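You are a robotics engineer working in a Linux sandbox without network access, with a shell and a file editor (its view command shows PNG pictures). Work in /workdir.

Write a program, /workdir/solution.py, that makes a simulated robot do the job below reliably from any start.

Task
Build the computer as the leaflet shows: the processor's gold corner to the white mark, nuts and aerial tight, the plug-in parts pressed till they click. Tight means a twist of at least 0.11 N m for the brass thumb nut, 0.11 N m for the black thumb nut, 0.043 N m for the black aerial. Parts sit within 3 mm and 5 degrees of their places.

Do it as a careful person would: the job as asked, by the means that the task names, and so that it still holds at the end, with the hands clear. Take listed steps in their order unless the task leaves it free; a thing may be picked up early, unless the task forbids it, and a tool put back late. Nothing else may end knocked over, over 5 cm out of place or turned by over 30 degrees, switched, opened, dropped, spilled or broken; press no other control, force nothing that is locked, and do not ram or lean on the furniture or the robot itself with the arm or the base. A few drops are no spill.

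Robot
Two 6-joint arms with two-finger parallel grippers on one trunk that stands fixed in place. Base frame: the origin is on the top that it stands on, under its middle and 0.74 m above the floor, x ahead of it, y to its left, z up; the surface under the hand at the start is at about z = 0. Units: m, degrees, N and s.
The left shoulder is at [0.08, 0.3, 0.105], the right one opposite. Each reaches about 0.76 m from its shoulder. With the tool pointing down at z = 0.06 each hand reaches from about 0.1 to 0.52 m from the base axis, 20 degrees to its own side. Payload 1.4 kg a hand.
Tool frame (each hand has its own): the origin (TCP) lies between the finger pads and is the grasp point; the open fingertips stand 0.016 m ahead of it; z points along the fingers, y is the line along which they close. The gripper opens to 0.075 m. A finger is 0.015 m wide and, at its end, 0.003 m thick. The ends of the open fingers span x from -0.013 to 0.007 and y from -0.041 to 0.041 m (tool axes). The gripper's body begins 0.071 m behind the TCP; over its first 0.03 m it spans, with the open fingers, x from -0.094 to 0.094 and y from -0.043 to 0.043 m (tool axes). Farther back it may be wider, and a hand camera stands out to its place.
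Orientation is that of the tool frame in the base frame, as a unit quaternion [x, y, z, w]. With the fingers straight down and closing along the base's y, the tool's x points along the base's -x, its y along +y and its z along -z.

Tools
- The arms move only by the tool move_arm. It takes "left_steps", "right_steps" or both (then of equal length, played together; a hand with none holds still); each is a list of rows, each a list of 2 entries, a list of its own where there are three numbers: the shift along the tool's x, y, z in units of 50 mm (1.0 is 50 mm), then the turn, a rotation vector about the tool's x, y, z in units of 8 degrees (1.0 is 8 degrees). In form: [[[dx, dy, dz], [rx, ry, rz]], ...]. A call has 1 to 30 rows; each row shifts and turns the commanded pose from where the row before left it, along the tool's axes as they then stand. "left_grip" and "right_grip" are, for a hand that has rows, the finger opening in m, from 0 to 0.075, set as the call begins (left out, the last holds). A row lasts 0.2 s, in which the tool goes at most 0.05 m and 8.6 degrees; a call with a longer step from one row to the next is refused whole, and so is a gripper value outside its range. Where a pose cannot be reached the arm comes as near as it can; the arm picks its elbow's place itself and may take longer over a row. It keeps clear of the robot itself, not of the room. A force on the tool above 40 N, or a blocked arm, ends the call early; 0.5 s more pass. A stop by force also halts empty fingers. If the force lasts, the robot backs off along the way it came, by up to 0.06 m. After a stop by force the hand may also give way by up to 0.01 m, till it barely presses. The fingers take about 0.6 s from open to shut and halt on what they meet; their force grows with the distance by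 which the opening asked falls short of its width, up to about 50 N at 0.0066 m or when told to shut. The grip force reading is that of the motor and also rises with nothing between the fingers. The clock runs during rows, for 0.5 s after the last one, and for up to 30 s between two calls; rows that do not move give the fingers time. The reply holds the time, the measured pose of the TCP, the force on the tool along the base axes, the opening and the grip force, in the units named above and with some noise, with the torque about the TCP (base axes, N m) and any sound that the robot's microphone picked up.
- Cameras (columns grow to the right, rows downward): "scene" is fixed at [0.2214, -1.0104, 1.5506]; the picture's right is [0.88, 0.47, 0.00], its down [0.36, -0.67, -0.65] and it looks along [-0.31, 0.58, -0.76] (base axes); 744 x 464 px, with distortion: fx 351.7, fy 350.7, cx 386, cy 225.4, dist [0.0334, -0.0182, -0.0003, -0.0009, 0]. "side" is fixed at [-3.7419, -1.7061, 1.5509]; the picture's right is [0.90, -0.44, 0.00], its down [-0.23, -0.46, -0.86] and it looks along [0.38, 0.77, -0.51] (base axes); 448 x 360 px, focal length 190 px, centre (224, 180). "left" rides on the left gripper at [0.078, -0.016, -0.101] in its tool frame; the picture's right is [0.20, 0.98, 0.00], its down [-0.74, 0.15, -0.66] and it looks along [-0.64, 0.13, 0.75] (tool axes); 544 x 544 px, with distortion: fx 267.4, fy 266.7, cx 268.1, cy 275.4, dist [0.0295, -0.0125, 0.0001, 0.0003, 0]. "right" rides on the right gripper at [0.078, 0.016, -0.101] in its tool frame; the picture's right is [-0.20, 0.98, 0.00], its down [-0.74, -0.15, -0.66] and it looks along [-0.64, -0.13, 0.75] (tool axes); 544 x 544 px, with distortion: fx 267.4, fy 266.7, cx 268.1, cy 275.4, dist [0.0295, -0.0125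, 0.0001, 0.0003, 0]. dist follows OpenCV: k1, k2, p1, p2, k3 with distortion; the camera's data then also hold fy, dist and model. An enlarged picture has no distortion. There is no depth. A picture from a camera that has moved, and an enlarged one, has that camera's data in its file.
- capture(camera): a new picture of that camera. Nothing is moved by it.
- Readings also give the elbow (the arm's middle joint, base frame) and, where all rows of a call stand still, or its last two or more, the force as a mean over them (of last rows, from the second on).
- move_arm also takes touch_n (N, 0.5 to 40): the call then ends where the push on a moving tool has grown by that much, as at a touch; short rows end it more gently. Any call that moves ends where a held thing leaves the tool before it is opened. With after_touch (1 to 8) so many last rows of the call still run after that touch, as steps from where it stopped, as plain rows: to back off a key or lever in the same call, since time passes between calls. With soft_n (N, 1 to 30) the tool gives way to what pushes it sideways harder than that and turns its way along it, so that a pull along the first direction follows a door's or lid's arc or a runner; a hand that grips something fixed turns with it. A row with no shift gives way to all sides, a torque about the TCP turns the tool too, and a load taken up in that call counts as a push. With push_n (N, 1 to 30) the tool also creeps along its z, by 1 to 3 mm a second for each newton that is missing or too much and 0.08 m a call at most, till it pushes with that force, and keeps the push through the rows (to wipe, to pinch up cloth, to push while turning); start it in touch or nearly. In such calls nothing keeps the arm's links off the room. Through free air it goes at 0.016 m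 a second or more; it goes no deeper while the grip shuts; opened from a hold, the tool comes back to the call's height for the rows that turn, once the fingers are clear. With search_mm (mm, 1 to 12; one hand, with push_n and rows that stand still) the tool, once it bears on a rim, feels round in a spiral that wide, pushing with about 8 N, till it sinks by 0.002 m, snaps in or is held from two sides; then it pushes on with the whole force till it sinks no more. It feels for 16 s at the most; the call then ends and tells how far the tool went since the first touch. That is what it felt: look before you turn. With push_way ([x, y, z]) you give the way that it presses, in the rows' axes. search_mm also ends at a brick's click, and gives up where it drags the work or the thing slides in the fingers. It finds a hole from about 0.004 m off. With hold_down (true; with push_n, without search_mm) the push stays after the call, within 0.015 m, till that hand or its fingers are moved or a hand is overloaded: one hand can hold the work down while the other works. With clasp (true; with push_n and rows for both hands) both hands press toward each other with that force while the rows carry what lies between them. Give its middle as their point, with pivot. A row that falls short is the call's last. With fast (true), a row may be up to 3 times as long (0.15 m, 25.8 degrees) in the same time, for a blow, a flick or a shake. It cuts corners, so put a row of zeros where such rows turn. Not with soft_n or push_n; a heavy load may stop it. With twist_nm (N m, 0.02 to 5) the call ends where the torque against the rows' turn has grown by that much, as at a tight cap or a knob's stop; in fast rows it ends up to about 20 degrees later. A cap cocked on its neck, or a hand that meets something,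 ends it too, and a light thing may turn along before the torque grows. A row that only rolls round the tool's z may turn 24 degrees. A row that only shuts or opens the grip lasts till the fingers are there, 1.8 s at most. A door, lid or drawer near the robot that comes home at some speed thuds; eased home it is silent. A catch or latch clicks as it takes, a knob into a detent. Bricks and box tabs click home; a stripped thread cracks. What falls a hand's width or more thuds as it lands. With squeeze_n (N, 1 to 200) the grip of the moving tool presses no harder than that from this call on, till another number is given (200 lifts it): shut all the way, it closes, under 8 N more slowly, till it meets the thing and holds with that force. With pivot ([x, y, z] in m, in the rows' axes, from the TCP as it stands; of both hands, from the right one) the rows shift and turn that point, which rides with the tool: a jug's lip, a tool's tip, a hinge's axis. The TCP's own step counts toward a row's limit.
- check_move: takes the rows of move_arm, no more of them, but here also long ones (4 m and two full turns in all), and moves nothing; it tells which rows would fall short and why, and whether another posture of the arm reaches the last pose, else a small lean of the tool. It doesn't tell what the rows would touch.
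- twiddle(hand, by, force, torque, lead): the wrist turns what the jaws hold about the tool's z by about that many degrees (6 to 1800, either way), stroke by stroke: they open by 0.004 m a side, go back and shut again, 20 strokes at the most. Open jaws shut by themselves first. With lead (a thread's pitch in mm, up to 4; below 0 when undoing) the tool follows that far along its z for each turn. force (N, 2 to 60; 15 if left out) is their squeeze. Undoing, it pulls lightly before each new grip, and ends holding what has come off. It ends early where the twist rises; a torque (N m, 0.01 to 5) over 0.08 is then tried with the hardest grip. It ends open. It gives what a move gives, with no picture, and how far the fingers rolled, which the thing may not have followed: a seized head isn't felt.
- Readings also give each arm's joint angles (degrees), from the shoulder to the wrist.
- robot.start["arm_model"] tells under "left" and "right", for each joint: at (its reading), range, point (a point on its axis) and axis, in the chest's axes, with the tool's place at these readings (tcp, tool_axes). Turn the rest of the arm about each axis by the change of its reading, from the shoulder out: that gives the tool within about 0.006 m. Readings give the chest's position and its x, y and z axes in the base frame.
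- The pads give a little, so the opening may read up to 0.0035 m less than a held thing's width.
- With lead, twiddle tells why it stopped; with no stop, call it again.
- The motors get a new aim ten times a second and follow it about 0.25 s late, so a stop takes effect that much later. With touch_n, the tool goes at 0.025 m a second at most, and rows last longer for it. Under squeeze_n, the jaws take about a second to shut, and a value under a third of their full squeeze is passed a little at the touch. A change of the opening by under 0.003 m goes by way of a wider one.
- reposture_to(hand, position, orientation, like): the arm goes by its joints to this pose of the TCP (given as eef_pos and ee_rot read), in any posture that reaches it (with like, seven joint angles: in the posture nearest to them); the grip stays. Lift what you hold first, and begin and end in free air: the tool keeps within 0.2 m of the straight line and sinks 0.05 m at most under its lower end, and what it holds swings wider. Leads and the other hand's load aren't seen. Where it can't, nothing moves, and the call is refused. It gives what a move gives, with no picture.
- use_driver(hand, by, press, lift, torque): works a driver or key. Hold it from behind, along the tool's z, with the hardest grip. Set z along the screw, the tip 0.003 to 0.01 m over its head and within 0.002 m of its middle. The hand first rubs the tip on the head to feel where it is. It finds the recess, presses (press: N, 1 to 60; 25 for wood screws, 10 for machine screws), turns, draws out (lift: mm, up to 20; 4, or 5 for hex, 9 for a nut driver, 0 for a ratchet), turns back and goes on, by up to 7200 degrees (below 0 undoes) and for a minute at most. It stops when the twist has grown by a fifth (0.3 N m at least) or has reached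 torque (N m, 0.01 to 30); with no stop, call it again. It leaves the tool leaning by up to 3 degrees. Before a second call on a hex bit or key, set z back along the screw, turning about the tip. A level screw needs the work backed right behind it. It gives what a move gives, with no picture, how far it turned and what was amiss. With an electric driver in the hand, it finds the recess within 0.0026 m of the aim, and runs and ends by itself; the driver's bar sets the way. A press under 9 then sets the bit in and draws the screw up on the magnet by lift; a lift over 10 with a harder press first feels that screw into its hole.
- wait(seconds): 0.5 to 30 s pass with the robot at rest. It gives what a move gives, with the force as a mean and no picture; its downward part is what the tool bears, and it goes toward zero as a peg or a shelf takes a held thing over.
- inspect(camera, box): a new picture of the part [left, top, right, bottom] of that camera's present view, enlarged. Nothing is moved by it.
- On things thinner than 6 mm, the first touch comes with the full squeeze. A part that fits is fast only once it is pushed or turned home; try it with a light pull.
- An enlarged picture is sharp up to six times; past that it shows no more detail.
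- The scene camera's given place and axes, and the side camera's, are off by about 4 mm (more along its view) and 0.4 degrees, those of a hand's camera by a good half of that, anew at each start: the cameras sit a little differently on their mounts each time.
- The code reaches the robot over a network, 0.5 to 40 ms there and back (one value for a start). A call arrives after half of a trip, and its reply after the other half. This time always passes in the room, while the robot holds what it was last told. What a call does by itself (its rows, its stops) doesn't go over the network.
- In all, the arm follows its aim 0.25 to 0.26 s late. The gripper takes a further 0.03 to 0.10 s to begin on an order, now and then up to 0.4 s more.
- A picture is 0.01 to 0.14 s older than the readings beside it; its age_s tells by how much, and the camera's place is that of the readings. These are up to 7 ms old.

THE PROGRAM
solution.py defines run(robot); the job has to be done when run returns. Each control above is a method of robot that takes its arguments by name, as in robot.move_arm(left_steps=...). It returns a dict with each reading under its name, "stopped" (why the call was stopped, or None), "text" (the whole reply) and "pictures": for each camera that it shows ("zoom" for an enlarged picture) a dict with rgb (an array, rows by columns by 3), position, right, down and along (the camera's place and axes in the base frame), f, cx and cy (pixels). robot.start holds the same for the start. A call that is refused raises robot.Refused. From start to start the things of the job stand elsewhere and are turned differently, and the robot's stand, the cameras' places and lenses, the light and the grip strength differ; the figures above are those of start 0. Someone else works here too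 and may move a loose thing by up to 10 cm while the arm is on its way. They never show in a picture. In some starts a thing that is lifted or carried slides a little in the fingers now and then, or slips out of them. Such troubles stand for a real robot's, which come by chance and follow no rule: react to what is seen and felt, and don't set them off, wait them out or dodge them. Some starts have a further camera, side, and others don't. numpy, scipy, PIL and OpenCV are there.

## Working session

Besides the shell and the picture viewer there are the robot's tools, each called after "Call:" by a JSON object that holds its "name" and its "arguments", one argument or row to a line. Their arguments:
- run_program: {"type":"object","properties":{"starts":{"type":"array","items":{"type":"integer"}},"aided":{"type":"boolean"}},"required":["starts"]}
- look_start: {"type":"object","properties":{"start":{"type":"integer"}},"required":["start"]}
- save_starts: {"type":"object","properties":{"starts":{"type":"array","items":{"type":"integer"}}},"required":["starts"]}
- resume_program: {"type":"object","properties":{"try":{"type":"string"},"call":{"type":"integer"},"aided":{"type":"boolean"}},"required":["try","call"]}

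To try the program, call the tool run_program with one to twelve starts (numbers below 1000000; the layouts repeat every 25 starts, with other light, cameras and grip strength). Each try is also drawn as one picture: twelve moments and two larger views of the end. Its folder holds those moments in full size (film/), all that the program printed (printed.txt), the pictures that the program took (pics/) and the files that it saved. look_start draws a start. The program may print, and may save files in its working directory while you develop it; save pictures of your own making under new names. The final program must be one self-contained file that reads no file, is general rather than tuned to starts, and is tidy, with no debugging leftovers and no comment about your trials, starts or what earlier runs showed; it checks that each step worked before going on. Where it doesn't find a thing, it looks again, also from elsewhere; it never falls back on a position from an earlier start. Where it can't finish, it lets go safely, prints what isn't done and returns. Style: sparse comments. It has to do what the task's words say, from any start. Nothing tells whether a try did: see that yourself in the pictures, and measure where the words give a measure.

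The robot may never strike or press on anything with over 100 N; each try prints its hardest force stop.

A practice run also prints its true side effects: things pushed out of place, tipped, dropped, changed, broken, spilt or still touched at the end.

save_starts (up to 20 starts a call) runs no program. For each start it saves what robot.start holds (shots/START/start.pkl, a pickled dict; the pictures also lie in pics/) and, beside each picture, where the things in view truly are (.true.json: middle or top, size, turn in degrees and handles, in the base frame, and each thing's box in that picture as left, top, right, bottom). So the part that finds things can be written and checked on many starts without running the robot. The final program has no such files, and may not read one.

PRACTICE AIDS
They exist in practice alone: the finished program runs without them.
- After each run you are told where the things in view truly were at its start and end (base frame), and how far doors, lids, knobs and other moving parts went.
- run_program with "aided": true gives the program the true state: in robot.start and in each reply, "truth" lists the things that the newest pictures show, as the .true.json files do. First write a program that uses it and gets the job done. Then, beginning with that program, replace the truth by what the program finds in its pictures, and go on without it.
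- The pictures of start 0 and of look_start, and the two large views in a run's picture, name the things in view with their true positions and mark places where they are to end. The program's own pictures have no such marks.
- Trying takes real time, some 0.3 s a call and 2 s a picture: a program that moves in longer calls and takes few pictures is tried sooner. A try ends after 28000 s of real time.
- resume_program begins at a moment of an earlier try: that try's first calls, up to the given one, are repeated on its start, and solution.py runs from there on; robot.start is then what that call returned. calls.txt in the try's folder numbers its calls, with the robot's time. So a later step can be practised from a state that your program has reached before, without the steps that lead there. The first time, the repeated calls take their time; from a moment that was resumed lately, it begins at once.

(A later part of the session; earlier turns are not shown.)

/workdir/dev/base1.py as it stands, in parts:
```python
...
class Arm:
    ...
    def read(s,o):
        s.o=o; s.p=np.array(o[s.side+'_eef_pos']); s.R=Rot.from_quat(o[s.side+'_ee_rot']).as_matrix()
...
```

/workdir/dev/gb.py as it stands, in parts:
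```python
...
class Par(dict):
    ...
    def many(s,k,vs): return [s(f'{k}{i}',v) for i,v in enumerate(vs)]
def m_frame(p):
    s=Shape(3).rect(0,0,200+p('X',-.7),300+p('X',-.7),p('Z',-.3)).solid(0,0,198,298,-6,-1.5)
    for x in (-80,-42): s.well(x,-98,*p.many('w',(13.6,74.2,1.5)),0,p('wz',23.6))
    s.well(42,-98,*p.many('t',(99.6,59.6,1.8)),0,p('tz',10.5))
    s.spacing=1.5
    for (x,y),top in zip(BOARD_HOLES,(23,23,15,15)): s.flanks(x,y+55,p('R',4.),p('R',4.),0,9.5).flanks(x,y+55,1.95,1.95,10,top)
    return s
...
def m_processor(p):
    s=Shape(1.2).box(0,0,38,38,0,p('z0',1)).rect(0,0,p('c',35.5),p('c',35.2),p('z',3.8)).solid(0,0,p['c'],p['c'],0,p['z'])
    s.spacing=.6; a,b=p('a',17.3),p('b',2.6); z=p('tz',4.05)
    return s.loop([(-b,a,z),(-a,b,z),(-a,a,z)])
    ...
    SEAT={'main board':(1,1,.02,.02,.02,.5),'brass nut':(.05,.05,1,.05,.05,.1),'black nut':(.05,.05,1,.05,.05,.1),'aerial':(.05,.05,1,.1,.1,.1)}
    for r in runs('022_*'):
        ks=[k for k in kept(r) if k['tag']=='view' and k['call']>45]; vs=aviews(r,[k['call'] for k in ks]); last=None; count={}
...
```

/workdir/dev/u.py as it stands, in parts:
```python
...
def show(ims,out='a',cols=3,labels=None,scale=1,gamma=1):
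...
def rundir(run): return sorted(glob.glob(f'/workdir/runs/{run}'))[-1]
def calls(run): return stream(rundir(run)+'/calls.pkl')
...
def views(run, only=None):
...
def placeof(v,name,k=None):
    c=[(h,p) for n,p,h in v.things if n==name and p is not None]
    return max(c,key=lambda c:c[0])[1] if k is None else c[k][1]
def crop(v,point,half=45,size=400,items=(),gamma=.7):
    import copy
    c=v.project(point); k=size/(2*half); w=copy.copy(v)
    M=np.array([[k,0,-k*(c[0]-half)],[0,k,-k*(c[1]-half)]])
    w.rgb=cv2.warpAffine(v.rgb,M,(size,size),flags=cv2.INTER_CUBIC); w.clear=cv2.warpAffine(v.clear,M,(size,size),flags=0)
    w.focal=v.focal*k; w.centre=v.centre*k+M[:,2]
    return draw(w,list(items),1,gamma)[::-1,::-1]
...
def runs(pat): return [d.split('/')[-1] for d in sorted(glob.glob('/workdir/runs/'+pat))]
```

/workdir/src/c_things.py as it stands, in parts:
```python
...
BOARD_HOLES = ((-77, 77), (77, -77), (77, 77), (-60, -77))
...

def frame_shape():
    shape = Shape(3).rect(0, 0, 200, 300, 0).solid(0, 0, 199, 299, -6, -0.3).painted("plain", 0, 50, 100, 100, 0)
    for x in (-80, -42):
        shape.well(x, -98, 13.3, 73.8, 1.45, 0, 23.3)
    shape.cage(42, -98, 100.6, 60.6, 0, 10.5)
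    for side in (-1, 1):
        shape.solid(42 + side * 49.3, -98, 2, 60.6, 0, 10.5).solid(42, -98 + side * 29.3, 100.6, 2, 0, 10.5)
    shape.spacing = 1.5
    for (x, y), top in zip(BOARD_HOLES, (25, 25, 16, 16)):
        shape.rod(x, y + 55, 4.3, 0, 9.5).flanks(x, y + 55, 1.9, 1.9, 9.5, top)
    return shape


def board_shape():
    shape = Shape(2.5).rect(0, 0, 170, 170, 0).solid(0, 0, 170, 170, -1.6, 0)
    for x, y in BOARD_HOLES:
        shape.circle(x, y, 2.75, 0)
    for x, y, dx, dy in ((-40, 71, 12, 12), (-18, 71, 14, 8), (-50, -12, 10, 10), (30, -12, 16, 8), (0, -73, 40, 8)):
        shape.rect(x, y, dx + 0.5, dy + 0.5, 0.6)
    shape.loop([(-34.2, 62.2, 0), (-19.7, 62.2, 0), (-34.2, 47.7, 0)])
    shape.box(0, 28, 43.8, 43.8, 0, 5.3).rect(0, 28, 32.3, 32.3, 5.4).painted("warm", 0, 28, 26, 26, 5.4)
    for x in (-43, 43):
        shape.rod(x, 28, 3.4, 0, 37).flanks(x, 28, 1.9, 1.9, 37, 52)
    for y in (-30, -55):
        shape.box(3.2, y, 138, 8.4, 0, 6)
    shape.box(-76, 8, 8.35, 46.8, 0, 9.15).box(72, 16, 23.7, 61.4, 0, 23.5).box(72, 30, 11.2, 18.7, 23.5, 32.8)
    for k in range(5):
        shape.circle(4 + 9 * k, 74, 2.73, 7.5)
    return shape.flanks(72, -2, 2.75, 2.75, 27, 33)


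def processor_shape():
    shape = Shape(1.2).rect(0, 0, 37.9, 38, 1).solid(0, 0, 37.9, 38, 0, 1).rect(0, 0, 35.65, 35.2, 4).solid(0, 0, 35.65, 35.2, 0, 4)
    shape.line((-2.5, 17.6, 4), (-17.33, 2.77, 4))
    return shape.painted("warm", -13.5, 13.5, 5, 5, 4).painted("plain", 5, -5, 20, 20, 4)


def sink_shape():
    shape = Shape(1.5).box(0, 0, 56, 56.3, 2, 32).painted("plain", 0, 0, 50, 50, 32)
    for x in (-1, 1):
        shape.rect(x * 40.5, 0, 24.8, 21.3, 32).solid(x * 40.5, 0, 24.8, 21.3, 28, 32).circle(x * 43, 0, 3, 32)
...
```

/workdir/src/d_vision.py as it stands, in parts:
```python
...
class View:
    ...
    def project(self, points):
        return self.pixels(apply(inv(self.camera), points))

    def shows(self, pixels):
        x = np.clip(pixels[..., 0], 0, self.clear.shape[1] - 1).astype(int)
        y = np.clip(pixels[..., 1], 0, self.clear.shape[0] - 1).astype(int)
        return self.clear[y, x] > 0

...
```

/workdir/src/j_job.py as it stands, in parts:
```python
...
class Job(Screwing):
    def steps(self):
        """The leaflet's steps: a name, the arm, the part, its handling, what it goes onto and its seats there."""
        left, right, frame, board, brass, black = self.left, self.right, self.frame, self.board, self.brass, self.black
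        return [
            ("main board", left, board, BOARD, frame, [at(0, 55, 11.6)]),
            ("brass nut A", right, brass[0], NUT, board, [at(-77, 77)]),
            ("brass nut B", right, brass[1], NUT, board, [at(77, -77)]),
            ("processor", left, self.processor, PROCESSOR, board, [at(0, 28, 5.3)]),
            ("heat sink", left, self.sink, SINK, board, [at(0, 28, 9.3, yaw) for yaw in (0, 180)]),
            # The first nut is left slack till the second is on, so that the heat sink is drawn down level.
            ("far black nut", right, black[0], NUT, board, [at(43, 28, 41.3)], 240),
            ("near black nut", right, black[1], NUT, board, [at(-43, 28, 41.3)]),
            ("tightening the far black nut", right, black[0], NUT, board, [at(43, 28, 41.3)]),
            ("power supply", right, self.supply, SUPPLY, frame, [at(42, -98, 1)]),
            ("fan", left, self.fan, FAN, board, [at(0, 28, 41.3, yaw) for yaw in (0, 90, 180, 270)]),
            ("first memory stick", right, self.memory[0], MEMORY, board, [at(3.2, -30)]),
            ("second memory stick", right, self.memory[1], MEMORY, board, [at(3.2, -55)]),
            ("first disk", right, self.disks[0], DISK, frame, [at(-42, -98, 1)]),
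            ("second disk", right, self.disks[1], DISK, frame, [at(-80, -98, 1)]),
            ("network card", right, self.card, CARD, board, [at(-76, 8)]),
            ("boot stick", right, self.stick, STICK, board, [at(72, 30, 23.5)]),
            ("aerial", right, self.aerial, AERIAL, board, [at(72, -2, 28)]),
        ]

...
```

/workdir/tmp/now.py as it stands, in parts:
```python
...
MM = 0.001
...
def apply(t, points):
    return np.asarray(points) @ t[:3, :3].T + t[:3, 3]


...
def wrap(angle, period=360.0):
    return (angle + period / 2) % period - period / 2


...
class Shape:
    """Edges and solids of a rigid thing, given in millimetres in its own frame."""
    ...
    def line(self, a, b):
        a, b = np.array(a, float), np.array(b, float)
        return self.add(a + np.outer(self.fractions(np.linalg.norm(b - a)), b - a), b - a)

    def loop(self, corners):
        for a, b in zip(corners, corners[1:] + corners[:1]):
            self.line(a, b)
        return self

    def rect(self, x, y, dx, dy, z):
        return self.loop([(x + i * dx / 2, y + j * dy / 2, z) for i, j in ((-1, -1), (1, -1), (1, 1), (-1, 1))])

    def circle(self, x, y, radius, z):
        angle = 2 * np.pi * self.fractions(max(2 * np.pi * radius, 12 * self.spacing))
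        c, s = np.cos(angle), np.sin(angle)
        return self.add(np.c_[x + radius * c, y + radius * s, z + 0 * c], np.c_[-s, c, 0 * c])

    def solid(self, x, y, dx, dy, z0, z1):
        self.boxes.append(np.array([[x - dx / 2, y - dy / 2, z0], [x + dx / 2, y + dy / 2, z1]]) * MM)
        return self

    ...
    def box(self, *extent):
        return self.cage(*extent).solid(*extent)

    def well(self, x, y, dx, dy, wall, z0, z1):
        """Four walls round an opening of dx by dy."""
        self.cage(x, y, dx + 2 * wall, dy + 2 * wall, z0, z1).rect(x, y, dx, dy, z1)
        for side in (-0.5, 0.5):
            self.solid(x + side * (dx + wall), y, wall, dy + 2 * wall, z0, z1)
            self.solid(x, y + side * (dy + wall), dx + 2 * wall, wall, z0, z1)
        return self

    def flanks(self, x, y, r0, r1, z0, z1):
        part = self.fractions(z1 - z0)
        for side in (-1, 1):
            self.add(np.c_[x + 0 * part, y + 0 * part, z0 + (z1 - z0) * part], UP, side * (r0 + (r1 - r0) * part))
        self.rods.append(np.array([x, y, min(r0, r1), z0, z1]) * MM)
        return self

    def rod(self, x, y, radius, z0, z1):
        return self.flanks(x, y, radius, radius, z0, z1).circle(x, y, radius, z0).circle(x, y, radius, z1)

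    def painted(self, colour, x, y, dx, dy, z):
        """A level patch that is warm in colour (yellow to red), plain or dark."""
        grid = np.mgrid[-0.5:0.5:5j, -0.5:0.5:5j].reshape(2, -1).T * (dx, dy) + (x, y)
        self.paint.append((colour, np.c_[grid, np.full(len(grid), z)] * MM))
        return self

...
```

```bash
cd /workdir && python - <<'E'
s=open('dev/gb.py').read()
s=s.replace("s.well(x,-98,*p.many('w',(13.6,74.2,1.5)),0,p('wz',23.6))","s.well(x,-98,9.6+p('wg',3.8),70+p('wg',0),1.5,0,p('wz',24))")
s=s.replace("s.well(42,-98,*p.many('t',(99.6,59.6,1.8)),0,p('tz',10.5))","s.well(42,-98,95+p('tg',5),55+p('tg',0),1.9,0,p('tz',11.3))")
s=s.replace("SEAT={","SEAT={'processor':(5,5,.1,.02,.02,5),'power supply':(5,5,.1,.02,.02,5),'memory stick':(5,5,.1,.2,.1,5),'boot stick':(5,5,.1,2,2,9),")
s=s.replace("runs('022_*')","[r for r in runs('022_*') if r[9:] in '2 31 38 40 44 46 26'.split()]")
s=s.replace(".box(0,0,38,38,0,p('z0',1))",".rect(0,0,38,38,p('z0',0.3))")
open('dev/gb.py','w').write(s)
E
cd dev && timeout 570 python gb.py > ../tmp/gb.txt 2>&1; sed -n '/^reach 0 /,$p' ../tmp/gb.txt | grep -A1 '^frame\|^proc\|^power\|^memory\|^boot\|^board\|^disk'
```

```text
frame X=-0.51 Z=-0.72 wg=3.51 wz=23.58 tg=3.19 tz=11.54 R=4.24
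     seat [ 0.    0.    0.    0.   -0.01  0.  ] sd [0.   0.   0.   0.   0.   0.01]
--
processor z0=0.07 c=35.69 z=3.27 a=17.65 b=2.89 tz=3.78
     seat [ 0.6   0.02 -0.07  0.    0.   -0.03] sd [0.14 0.15 0.01 0.   0.   0.43]
--
power supply g=-0.95 z0=-0.84 z1=43.60 l0=-26.13 l1=0.01 l2=28.65 l3=41.83 cx=19.21 r0=20.57
     seat [-0.83 -0.31 -0.02  0.    0.   -0.25] sd [0.18 0.15 0.   0.   0.   0.07]
--
memory stick l=126.89 w=6.63 z0=7.84 z1=33.56 t=1.68 h=30.97
     seat [ 0.76 -0.06 -0.08 -0.01  0.01 -0.  ] sd [0.04 0.03 0.01 0.04 0.   0.13]
--
disk t=9.57 lw=27.03 z0=40.89 z1=70.73 z2=90.77
     seat [-0.22  0.12 -0.35  0.14  0.13  0.34] sd [0.06 0.02 0.12 0.05 0.07 0.16]
--
boot stick t=7.76 w=17.56 z0=12.11 z1=51.48
     seat [-0.04  0.24 -0.08 -0.2  -0.62 -2.56] sd [0.05 0.06 0.   0.46 0.3  0.58]
--
board [('2', [-0.17, 0.17]), ('26', [0.36, 0.74]), ('31', [0.72, -0.59]), ('38', [-0.15, -0.43]), ('40', [0.72, -0.55]), ('44', [0.28, 0.2]), ('46', [0.59, -0.47])]
```

```bash
cd /workdir && python - <<'E'
s=open('src/c_things.py').read()
a=s.index('def frame_shape')
s=s[:a]+'''def frame_shape():
    shape = Shape(3).rect(0, 0, 199.5, 299.5, -0.4).solid(0, 0, 199, 299, -8, -0.6).painted("plain", 0, 50, 100, 100, 0)
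    for x in (-80, -42):
        shape.well(x, -98, 13.1, 73.5, 1.5, 0, 23.7)
    shape.well(42, -98, 98.2, 58.2, 1.9, 0, 11.5)
    shape.spacing = 1.5
    for (x, y), top in zip(BOARD_HOLES, (23, 23, 15, 15)):
        shape.flanks(x, y + 55, 4.2, 4.2, 0, 9.5).flanks(x, y + 55, 1.95, 1.95, 10, top)
    return shape


def board_shape():
    shape = Shape(2.5).rect(0, 0, 170, 170, 0).solid(0, 0, 170, 170, -1.6, 0)
    for x, y in BOARD_HOLES:
        shape.circle(x, y, 2.65, 0)
    for x, y, dx, dy in ((-40, 71, 12, 12), (-18, 71, 14, 8), (-50, -12, 10, 10), (30, -12, 16, 8), (0, -73, 40, 8)):
        shape.rect(x, y, dx + 0.5, dy + 0.5, 0.6)
    shape.loop([(-34.1, 62.3, 0), (-19.7, 62.3, 0), (-34.1, 47.9, 0)])
    shape.box(0, 28, 43.7, 43.7, 0, 5.4).rect(0, 28, 32.3, 32.3, 5.5).painted("warm", 0, 28, 26, 26, 5.5)
    for x in (-43, 43):
        shape.rod(x, 28, 3.4, 0, 36.8).flanks(x, 28, 1.85, 1.85, 37, 52)
    for y in (-30, -55):
        shape.box(4, y, 139.7, 8.4, 0, 6)
    shape.box(-76, 8, 8.3, 46.8, 0, 9).box(72, 16, 23.4, 61.7, 0, 23.5).box(72, 30, 11.3, 18.7, 23.5, 32.8)
    for k in range(5):
        shape.circle(4 + 9 * k, 74.1, 2.75, 7.6)
    return shape.flanks(72, -2, 2.85, 2.85, 28, 34)


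def processor_shape():
    shape = Shape(1.2).rect(0, 0, 38, 38, 0.1).solid(0, 0, 38, 38, 0, 0.1).rect(0, 0, 35.7, 35.7, 3.3).solid(0, 0, 35.7, 35.7, 0, 3.3)
    shape.spacing = 0.6
    shape.loop([(-2.9, 17.65, 3.8), (-17.65, 2.9, 3.8), (-17.65, 17.65, 3.8)])
    return shape.painted("warm", -13.5, 13.5, 5, 5, 4).painted("plain", 5, -5, 20, 20, 4)


def sink_shape():
    shape = Shape(1.5).box(0, 0, 56, 56, 3.4, 32).solid(0, 0, 40, 40, 0, 3).painted("plain", 0, 0, 50, 50, 32)
    for x in (-1, 1):
        shape.rect(x * 40.45, 0, 24.9, 21.4, 32).solid(x * 40.45, 0, 24.9, 21.4, 28, 32).circle(x * 43, 0, 2.95, 32)
        for y in (-1, 1):
            shape.flanks(x * 23.5, y * 23.5, 1.65, 1.65, 33, 38)
    return shape


def fan_shape():
    shape = Shape(1.5).box(0, 0, 55.9, 55.9, 0.4, 15).circle(0, 0, 26.1, 15).circle(0, 0, 10.4, 15)
    for x in (-23.4, 23.4):
        shape.circle(x, -23.4, 2.1, 15).circle(x, 23.4, 2.1, 15)
    return shape.painted("plain", 0, 0, 50, 50, 15)


def supply_shape():
    shape = Shape(2).box(0, 0, 94.1, 54.1, 0, 43.8).rect(-26.1, 0, 28.7, 41.8, 45).circle(19.2, 0, 20.6, 45)
    return shape.painted("warm", -26, 0, 22, 34, 45).painted("plain", 20, 0, 40, 40, 45)


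def nut_shape(colour):
    shape = Shape(0.8).rod(0, 0, 10.55, 5.1, 15).circle(0, 0, 2.25, 15)
    return shape.painted(colour, 0, 0, 12, 12, 15)


def stand_shape():
    shape = Shape(2.5).rect(0, 0, 169.7, 169.7, 7.3).solid(0, 0, 169.7, 169.7, 0, 7.3).painted("warm", -79, 0, 5, 156, 8)
    for y in (66, 30):
        shape.well(0, y, 134.5, 8.2, 3.75, 8, 26)
    for x in (24, 66):
        shape.well(x, -38, 11.6, 72, 3.7, 8, 24)
    return shape.well(-64, -12, 6.4, 13.8, 3.65, 8, 16).well(-16, -38, 2.8, 42, 3.7, 8, 18.5)


def memory_shape():
    return Shape(1.5).box(0, 0, 126.9, 6.6, 8, 33.6).box(0, 0, 133, 1.7, 0, 31)


def disk_shape():
    shape = Shape(2).box(0, 0, 9.6, 70, 0, 100).line((-4.8, -27, 70.7), (-4.8, 27, 70.7))
    return shape.loop([(-4.8, -27, 40.9), (-4.8, 27, 40.9), (-4.8, 27, 90.8), (-4.8, -27, 90.8)])


def card_shape():
    shape = Shape(2).box(0, -1.4, 1.6, 93.1, 11.3, 62).box(0, 0, 1.6, 40, 0, 11.3).box(-4.8, -2.45, 8, 34.3, 28.1, 59.8)
    return shape.box(-7.25, 36, 12.9, 19.8, 23, 39.8).box(-7.25, 36, 12.9, 19.8, 41, 58.7)


def stick_shape():
    return Shape(1).box(0, 0, 7.75, 17.55, 12.1, 51.5).box(0, 0, 4.5, 12, 0, 12.1)


def aerial_shape():
    shape = Shape(1.5).rod(0, 0, 7.2, 0.6, 18.6)
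    for k in range(4):
        shape.flanks(0, 0, 6.55 - 0.71 * k, 5.84 - 0.71 * k, 18 + 19.25 * k, 37.25 + 19.25 * k)
    return shape
'''
open('src/c_things.py','w').write(s)
E
sed -i 's/at(3.2, -30)/at(4, -30)/; s/at(3.2, -55)/at(4, -55)/' src/j_job.py
./py <<'E'
import re
for r in runs('024_*'):
    C=calls(r); L=open(rundir(r)+'/log.txt').read()
    for m in re.finditer(r'\[(\d+)\] DROP (.*?) \((.*?)\)',L):
        c=int(m[1]); name=m[2]
        dv=[int(x) for x in re.findall(r'\[(\d+)\] dropview',L) if int(x)>c][:4]
        p=np.array(m[3].split()[:3],float)
        ts={(tuple(t['centre'])):t for k in dv for t in C[k][3].get('truth') or [] if all(w in t['name'] for w in name.split())}
        t=min(ts.values(),key=lambda t:np.linalg.norm(np.array(t['centre'][:2])*1000-p[:2])-t['tilt']*3,default=None)
        print(r[9:],name,p.round(),dv[0],t and (np.round(np.array(t['centre'])*1000).tolist(),t['tilt'],np.round(np.array(t['foot_top_z'])*1000).tolist()))
E
```

```text
1 memory stick [403. -81.  81.] 134 ([404.0, -99.0, 25.0], 90, [21.0, 28.0])
1 disk [ 373. -160.  100.] 166 ([366.0, -187.0, 52.0], 66, [0.0, 104.0])
1 aerial [ 421. -282.  115.] 197 ([419.0, -283.0, 58.0], 0, [8.0, 108.0])
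1 brass nut [ 238. -302.   49.] 225 ([224.0, -302.0, 10.0], 90, [-4.0, 23.0])
1 black nut [ 399. -322.   94.] 252 ([377.0, -325.0, 16.0], 180, [8.0, 23.0])
1 fan [270. 221. 115.] 282 ([263.0, 231.0, 8.0], 0, [0.0, 15.0])
1 heat sink [311. 335.  96.] 357 ([269.0, 350.0, 20.0], 0, [0.0, 39.0])
10 disk [ 406. -203.  143.] 138 ([436.0, -96.0, 26.0], 90, [21.0, 31.0])
10 network card [ 418. -246.  126.] 168 ([323.0, -160.0, 24.0], 125, [0.0, 48.0])
10 aerial [ 342. -385.   78.] 199 ([377.0, -519.0, 5.0], 92, [-6.0, 16.0])
10 brass nut [ 222. -293.   47.] 227 ([221.0, -293.0, 8.0], 0, [0.0, 15.0])
10 black nut [ 292. -368.  100.] 254 ([293.0, -369.0, 8.0], 0, [0.0, 15.0])
10 fan [227. 393.  81.] 284 ([229.0, 394.0, 8.0], 0, [0.0, 15.0])
12 disk [ 345. -127.  147.] 142 ([345.0, -129.0, 71.0], 0, [21.0, 121.0])
12 network card [ 430. -243.  122.] 172 ([359.0, -277.0, 33.0], 128, [-2.0, 67.0])
12 aerial [ 372. -362.  116.] 203 ([431.0, -438.0, 5.0], 92, [-5.0, 16.0])
12 black nut [ 349. -240.   94.] 281 ([263.0, -243.0, 8.0], 180, [0.0, 15.0])
12 heat sink [232. 220.  85.] 311 ([230.0, 219.0, 20.0], 0, [0.0, 39.0])
12 processor [319. 467.  83.] 339 ([319.0, 463.0, 18.0], 0, [16.0, 20.0])
14 memory stick [ 433. -127.   83.] 138 ([435.0, -110.0, 24.0], 89, [8.0, 39.0])
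14 disk [ 460. -365.   65.] 170 ([429.0, -360.0, 60.0], 38, [18.0, 103.0])
14 aerial [ 406. -330.  109.] 203 ([317.0, -306.0, 10.0], 97, [-6.0, 25.0])
14 brass nut [ 307. -405.   86.] 273 ([117.0, -224.0, 10.0], 90, [-4.0, 23.0])
14 fan [293. 294. 109.] 342 ([292.0, 293.0, 8.0], 0, [0.0, 15.0])
14 processor [391. 305. 104.] 369 ([387.0, 292.0, 8.0], 0, [6.0, 10.0])
16 disk [ 437. -286.   98.] 138 ([458.0, -288.0, 71.0], 29, [24.0, 118.0])
16 boot stick [449. -81. 129.] 169 ([483.0, -78.0, 4.0], 90, [0.0, 8.0])
16 aerial [ 359. -345.   95.] 200 ([382.0, -358.0, 54.0], 36, [8.0, 100.0])
16 brass nut [ 291. -414.  122.] 249 ([292.0, -415.0, 8.0], 0, [0.0, 15.0])
16 black nut [ 425. -229.  113.] 276 ([424.0, -230.0, 25.0], 23, [12.0, 38.0])
16 fan [347. 205. 113.] 306 ([376.0, 174.0, 15.0], 177, [6.0, 24.0])
16 heat sink [275. 105. 100.] 334 ([276.0, 102.0, 47.0], 27, [3.0, 91.0])
18 network card [ 410. -184.   94.] 133 ([386.0, -175.0, 33.0], 91, [21.0, 46.0])
18 boot stick [ 363. -279.   77.] 164 ([339.0, -277.0, 13.0], 110, [0.0, 26.0])
18 memory stick [ 433. -209.   61.] 193 ([435.0, -210.0, 25.0], 0, [8.0, 42.0])
18 brass nut [ 385. -206.  127.] 225 ([382.0, -219.0, 18.0], 90, [4.0, 31.0])
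18 black nut [ 305. -423.  128.] 260 ([304.0, -425.0, 8.0], 0, [0.0, 15.0])
18 processor [331. 463.  81.] 289 ([338.0, 462.0, 18.0], 0, [16.0, 20.0])
18 heat sink [199. 171.  52.] 318 ([203.0, 170.0, 20.0], 0, [0.0, 39.0])
21 network card [ 443. -265.  122.] 136 ([444.0, -239.0, 35.0], 90, [0.0, 71.0])
21 boot stick [ 435. -249.  120.] 166 ([475.0, -128.0, 4.0], 90, [0.0, 8.0])
21 brass nut [ 234. -230.   49.] 319 ([233.0, -234.0, 8.0], 0, [0.0, 15.0])
21 black nut [ 313. -205.   64.] 355 ([312.0, -207.0, 8.0], 0, [0.0, 15.0])
21 processor [465. 458.  84.] 385 ([456.0, 457.0, 18.0], 0, [16.0, 20.0])
21 fan [361. 239. 117.] 413 ([297.0, 206.0, 8.0], 180, [0.0, 15.0])
4 memory stick [ 411. -107.   85.] 134 ([408.0, -160.0, 7.0], 103, [0.0, 15.0])
4 disk [ 431. -270.   98.] 166 ([410.0, -326.0, 43.0], 90, [8.0, 78.0])
4 aerial [ 421. -253.  117.] 197 ([426.0, -311.0, 19.0], 99, [3.0, 35.0])
4 brass nut [ 420. -236.   95.] 285 ([419.0, -234.0, 25.0], 17, [14.0, 36.0])
4 black nut [ 430. -396.  129.] 312 ([429.0, -395.0, 8.0], 0, [0.0, 15.0])
4 fan [332. 272. 118.] 342 ([333.0, 274.0, 22.0], 12, [6.0, 37.0])
4 heat sink [249. 221.  92.] 370 ([250.0, 221.0, 20.0], 0, [0.0, 39.0])
5 disk [ 436. -284.   70.] 138 ([450.0, -369.0, 53.0], 116, [0.0, 106.0])
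5 boot stick [ 407. -227.  128.] 170 ([434.0, -224.0, 12.0], 90, [8.0, 16.0])
5 aerial [ 459. -127.  119.] 201 ([459.0, -128.0, 50.0], 0, [0.0, 100.0])
5 memory stick [385. -75.  85.] 230 ([387.0, -95.0, 25.0], 90, [21.0, 28.0])
5 brass nut [ 235. -366.   48.] 258 ([234.0, -364.0, 8.0], 0, [0.0, 15.0])
5 black nut [ 440. -308.  127.] 285 ([415.0, -298.0, 17.0], 53, [2.0, 33.0])
5 heat sink [274. 223.  50.] 347 ([276.0, 222.0, 20.0], 0, [0.0, 39.0])
5 processor [388. 240. 107.] 374 ([377.0, 269.0, 8.0], 180, [6.0, 10.0])
8 disk [ 374. -167.  146.] 136 ([377.0, -174.0, 58.0], 19, [0.0, 117.0])
8 network card [ 412. -237.  125.] 166 ([380.0, -146.0, 19.0], 87, [-1.0, 40.0])
8 aerial [ 341. -365.  137.] 197 ([339.0, -363.0, 58.0], 0, [8.0, 108.0])
8 black nut [ 449. -312.  139.] 272 ([456.0, -310.0, 18.0], 90, [4.0, 31.0])
8 processor [323. 447. 103.] 304 ([356.0, 396.0, 2.0], 0, [0.0, 4.0])
8 fan [340. 268. 116.] 332 ([343.0, 269.0, 12.0], 7, [0.0, 24.0])
```

```bash
cd /workdir && cat >> dev/u.py <<'E'
def drops(pat='024_*'):
    import re
    out=[]
    for r in runs(pat):
        C=calls(r); L=open(rundir(r)+'/log.txt').read()
        for m in re.finditer(r'\[(\d+)\] DROP (.*?) \((.*?)\)',L):
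            c=int(m[1]); name=m[2]
            dv=[int(x) for x in re.findall(r'\[(\d+)\] dropview',L) if int(x)>c][:4]
            p=np.array(m[3].split()[:3],float)
            ts={(tuple(t['centre'])):t for k in dv for t in C[k][3].get('truth') or [] if all(w in t['name'] for w in name.split())}
            t=min(ts.values(),key=lambda t:np.linalg.norm(np.array(t['centre'][:2])*1000-p[:2])-t['tilt']*3,default=None)
            out.append(dict(run=r,name=name,p=p*MM,calls=dv,centre=np.array(t['centre']),tilt=t['tilt'],yaw=t['yaw']))
    return out
E
./py <<'E'
D=[d for d in drops() if d['tilt']>5]
ims=[];lab=[]
for d in D:
    vs=views(d['run'],d['calls']); vs=[v for v in vs if v.shows(v.project(d['centre']))] or vs
    v=vs[0]; ims.append(crop(v,d['centre'],85,230,gamma=.8)); lab.append(f"{d['run'][9:]} {d['name'][:9]} {d['tilt']} n{len(vs)}")
show(ims,labels=lab,cols=8)
E
```

```text
(no output)
```

View /workdir/tmp/a.png

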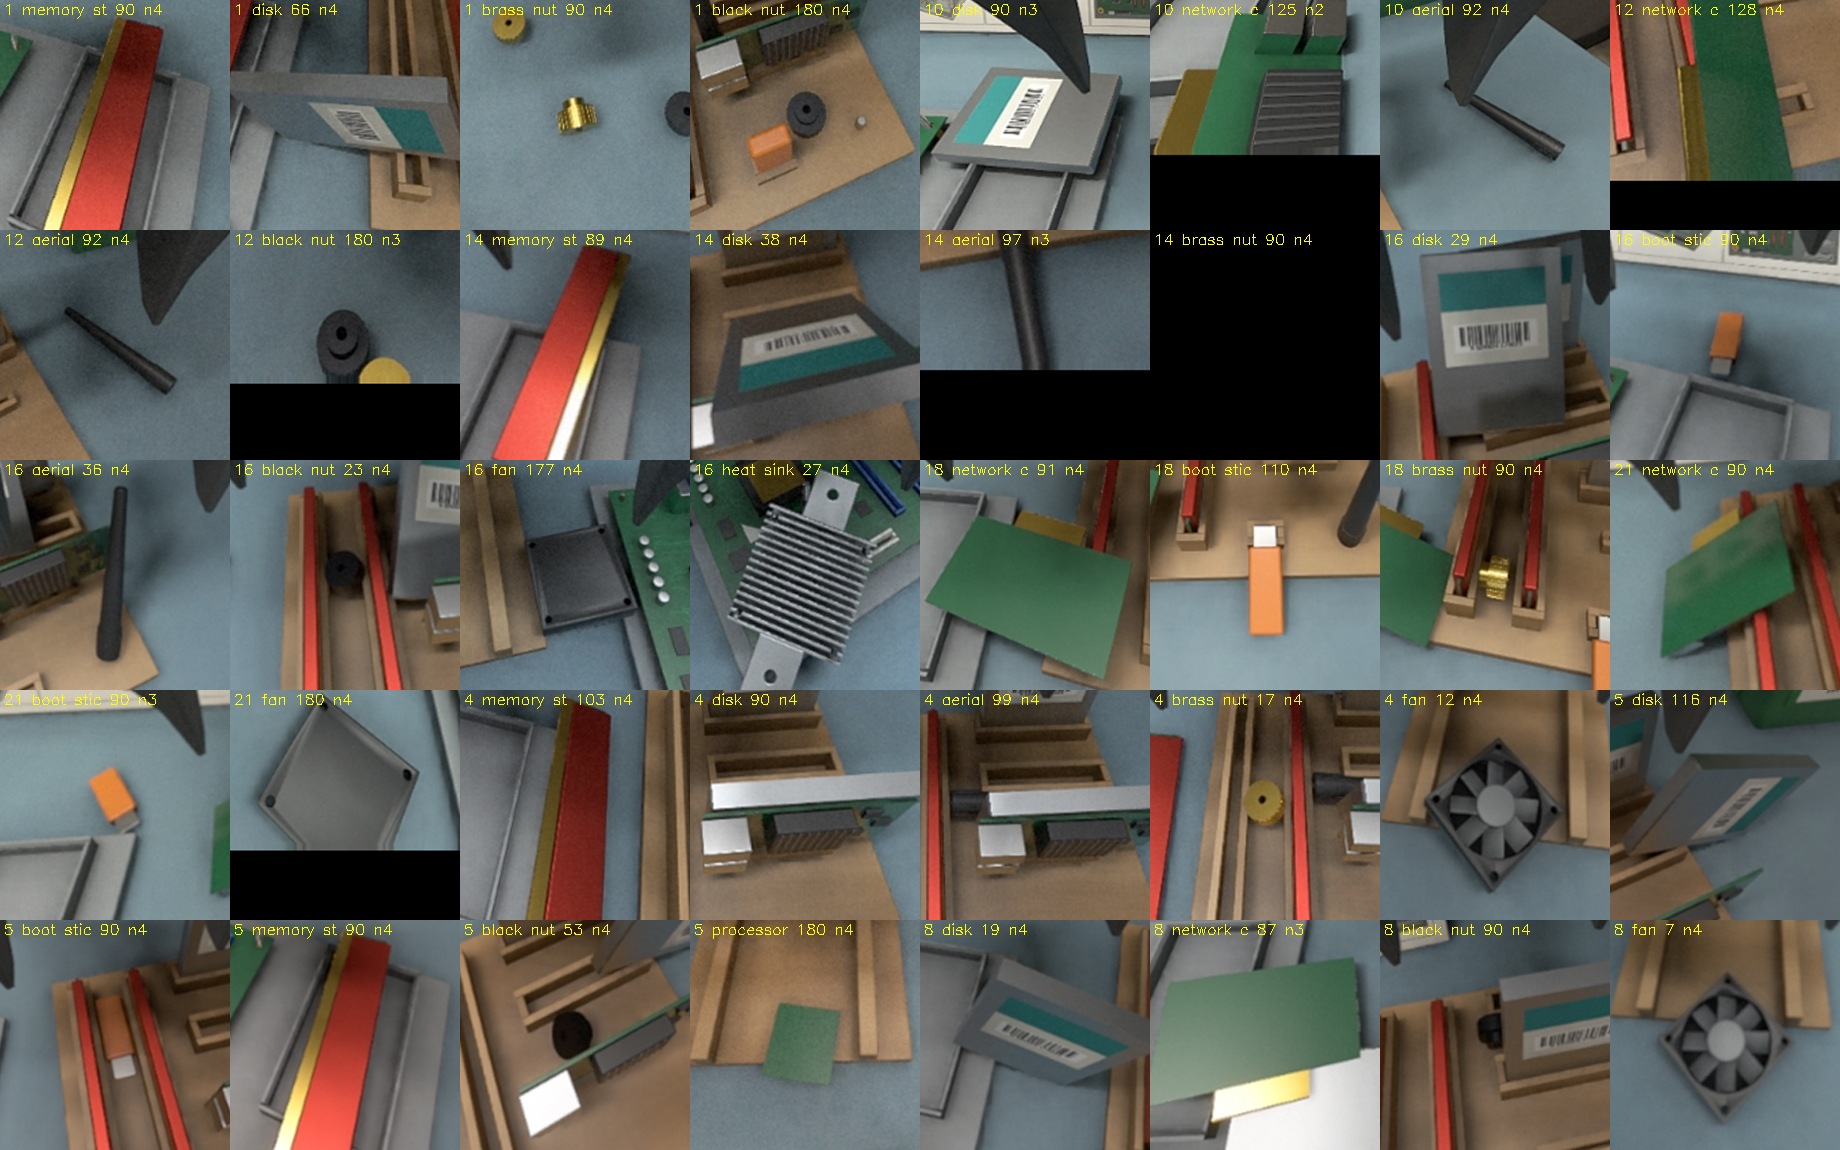

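```bash
cd /workdir && ./py <<'E'
import collections
S=collections.defaultdict(list)
def hsv(c): return cv2.cvtColor(np.float32(c).reshape(1,-1,3)/255,cv2.COLOR_RGB2HSV)[0]*[1,100,255]
for d in drops():
    for v in views(d['run'],d['calls']):
        med=np.median(v.image[v.clear>0],0); S['median'].append(np.r_[hsv(med)[0],100])
        def add(name,p):
            px=v.project(p)
            if v.shows(px): h=hsv(v.image[int(px[1]),int(px[0])])[0]; h[0]=wrap(h[0]-150)+150; S[name].append(np.r_[h,100*h[2]/med.max()])
        add(d['name'],d['centre']+[0,.004*('nut' in d['name']),0])
        st=placeof(v,'parts stand'); add('wood',apply(st,[-.075,.01,.008])); add('frame',apply(placeof(v,'frame'),[-.02,-.05,0]))
for k,a in S.items(): print(k.ljust(14),len(a),*[n+str(np.percentile(np.array(a)[:,i],[5,20,50,80,95]).round().astype(int)) for i,n in enumerate('HSVr')])
E
```

```text
median         264 H[ 74 133 188 196 200] S[ 7 10 16 21 24] V[ 74  86 101 115 126] r[100 100 100 100 100]
memory stick   20 H[ 2  4  4  6 18] S[76 80 86 92 95] V[ 42  49  65 111 165] r[ 44  55  77 128 182]
frame          76 H[ 16  55 162 198 216] S[ 1  2  3  6 14] V[ 21  95 118 132 145] r[ 29 100 122 145 168]
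wood           142 H[ 21  30  32  33 138] S[34 41 48 52 66] V[ 48 113 146 165 190] r[ 54 119 145 164 199]
disk           31 H[ 26  33  50 113 159] S[ 2  3  5 11 19] V[ 22  60  86 119 233] r[ 29  64  97 132 216]
aerial         31 H[  5  25  63 205 288] S[ 1  3  5 15 31] V[ 9 15 25 32 47] r[ 9 17 27 33 57]
brass nut      28 H[38 40 43 45 52] S[55 66 73 77 84] V[ 47  82 103 179 234] r[ 46  76 100 159 202]
black nut      35 H[ 19  35 208 225 280] S[ 3  6 11 30 54] V[ 4  9 18 41 62] r[ 4 10 20 42 67]
fan            28 H[111 133 158 193 206] S[ 2  2  3  5 10] V[ 43  49  80  99 126] r[ 42  50  75  91 106]
heat sink      24 H[ 11  27  53 126 205] S[ 1  3  7 13 19] V[ 24  30  52  81 177] r[ 21  26  49  77 168]
network card   17 H[ 49 116 136 140 145] S[ 7 23 45 62 68] V[ 45  55  66  77 107] r[ 48  54  69  79 118]
processor      24 H[ 22  44  53  76 132] S[ 4  6  7 17 38] V[ 69  83 117 187 200] r[ 59  81 122 173 190]
boot stick     15 H[20 21 23 24 24] S[67 75 78 80 81] V[ 91 119 165 221 231] r[113 125 160 195 221]
```

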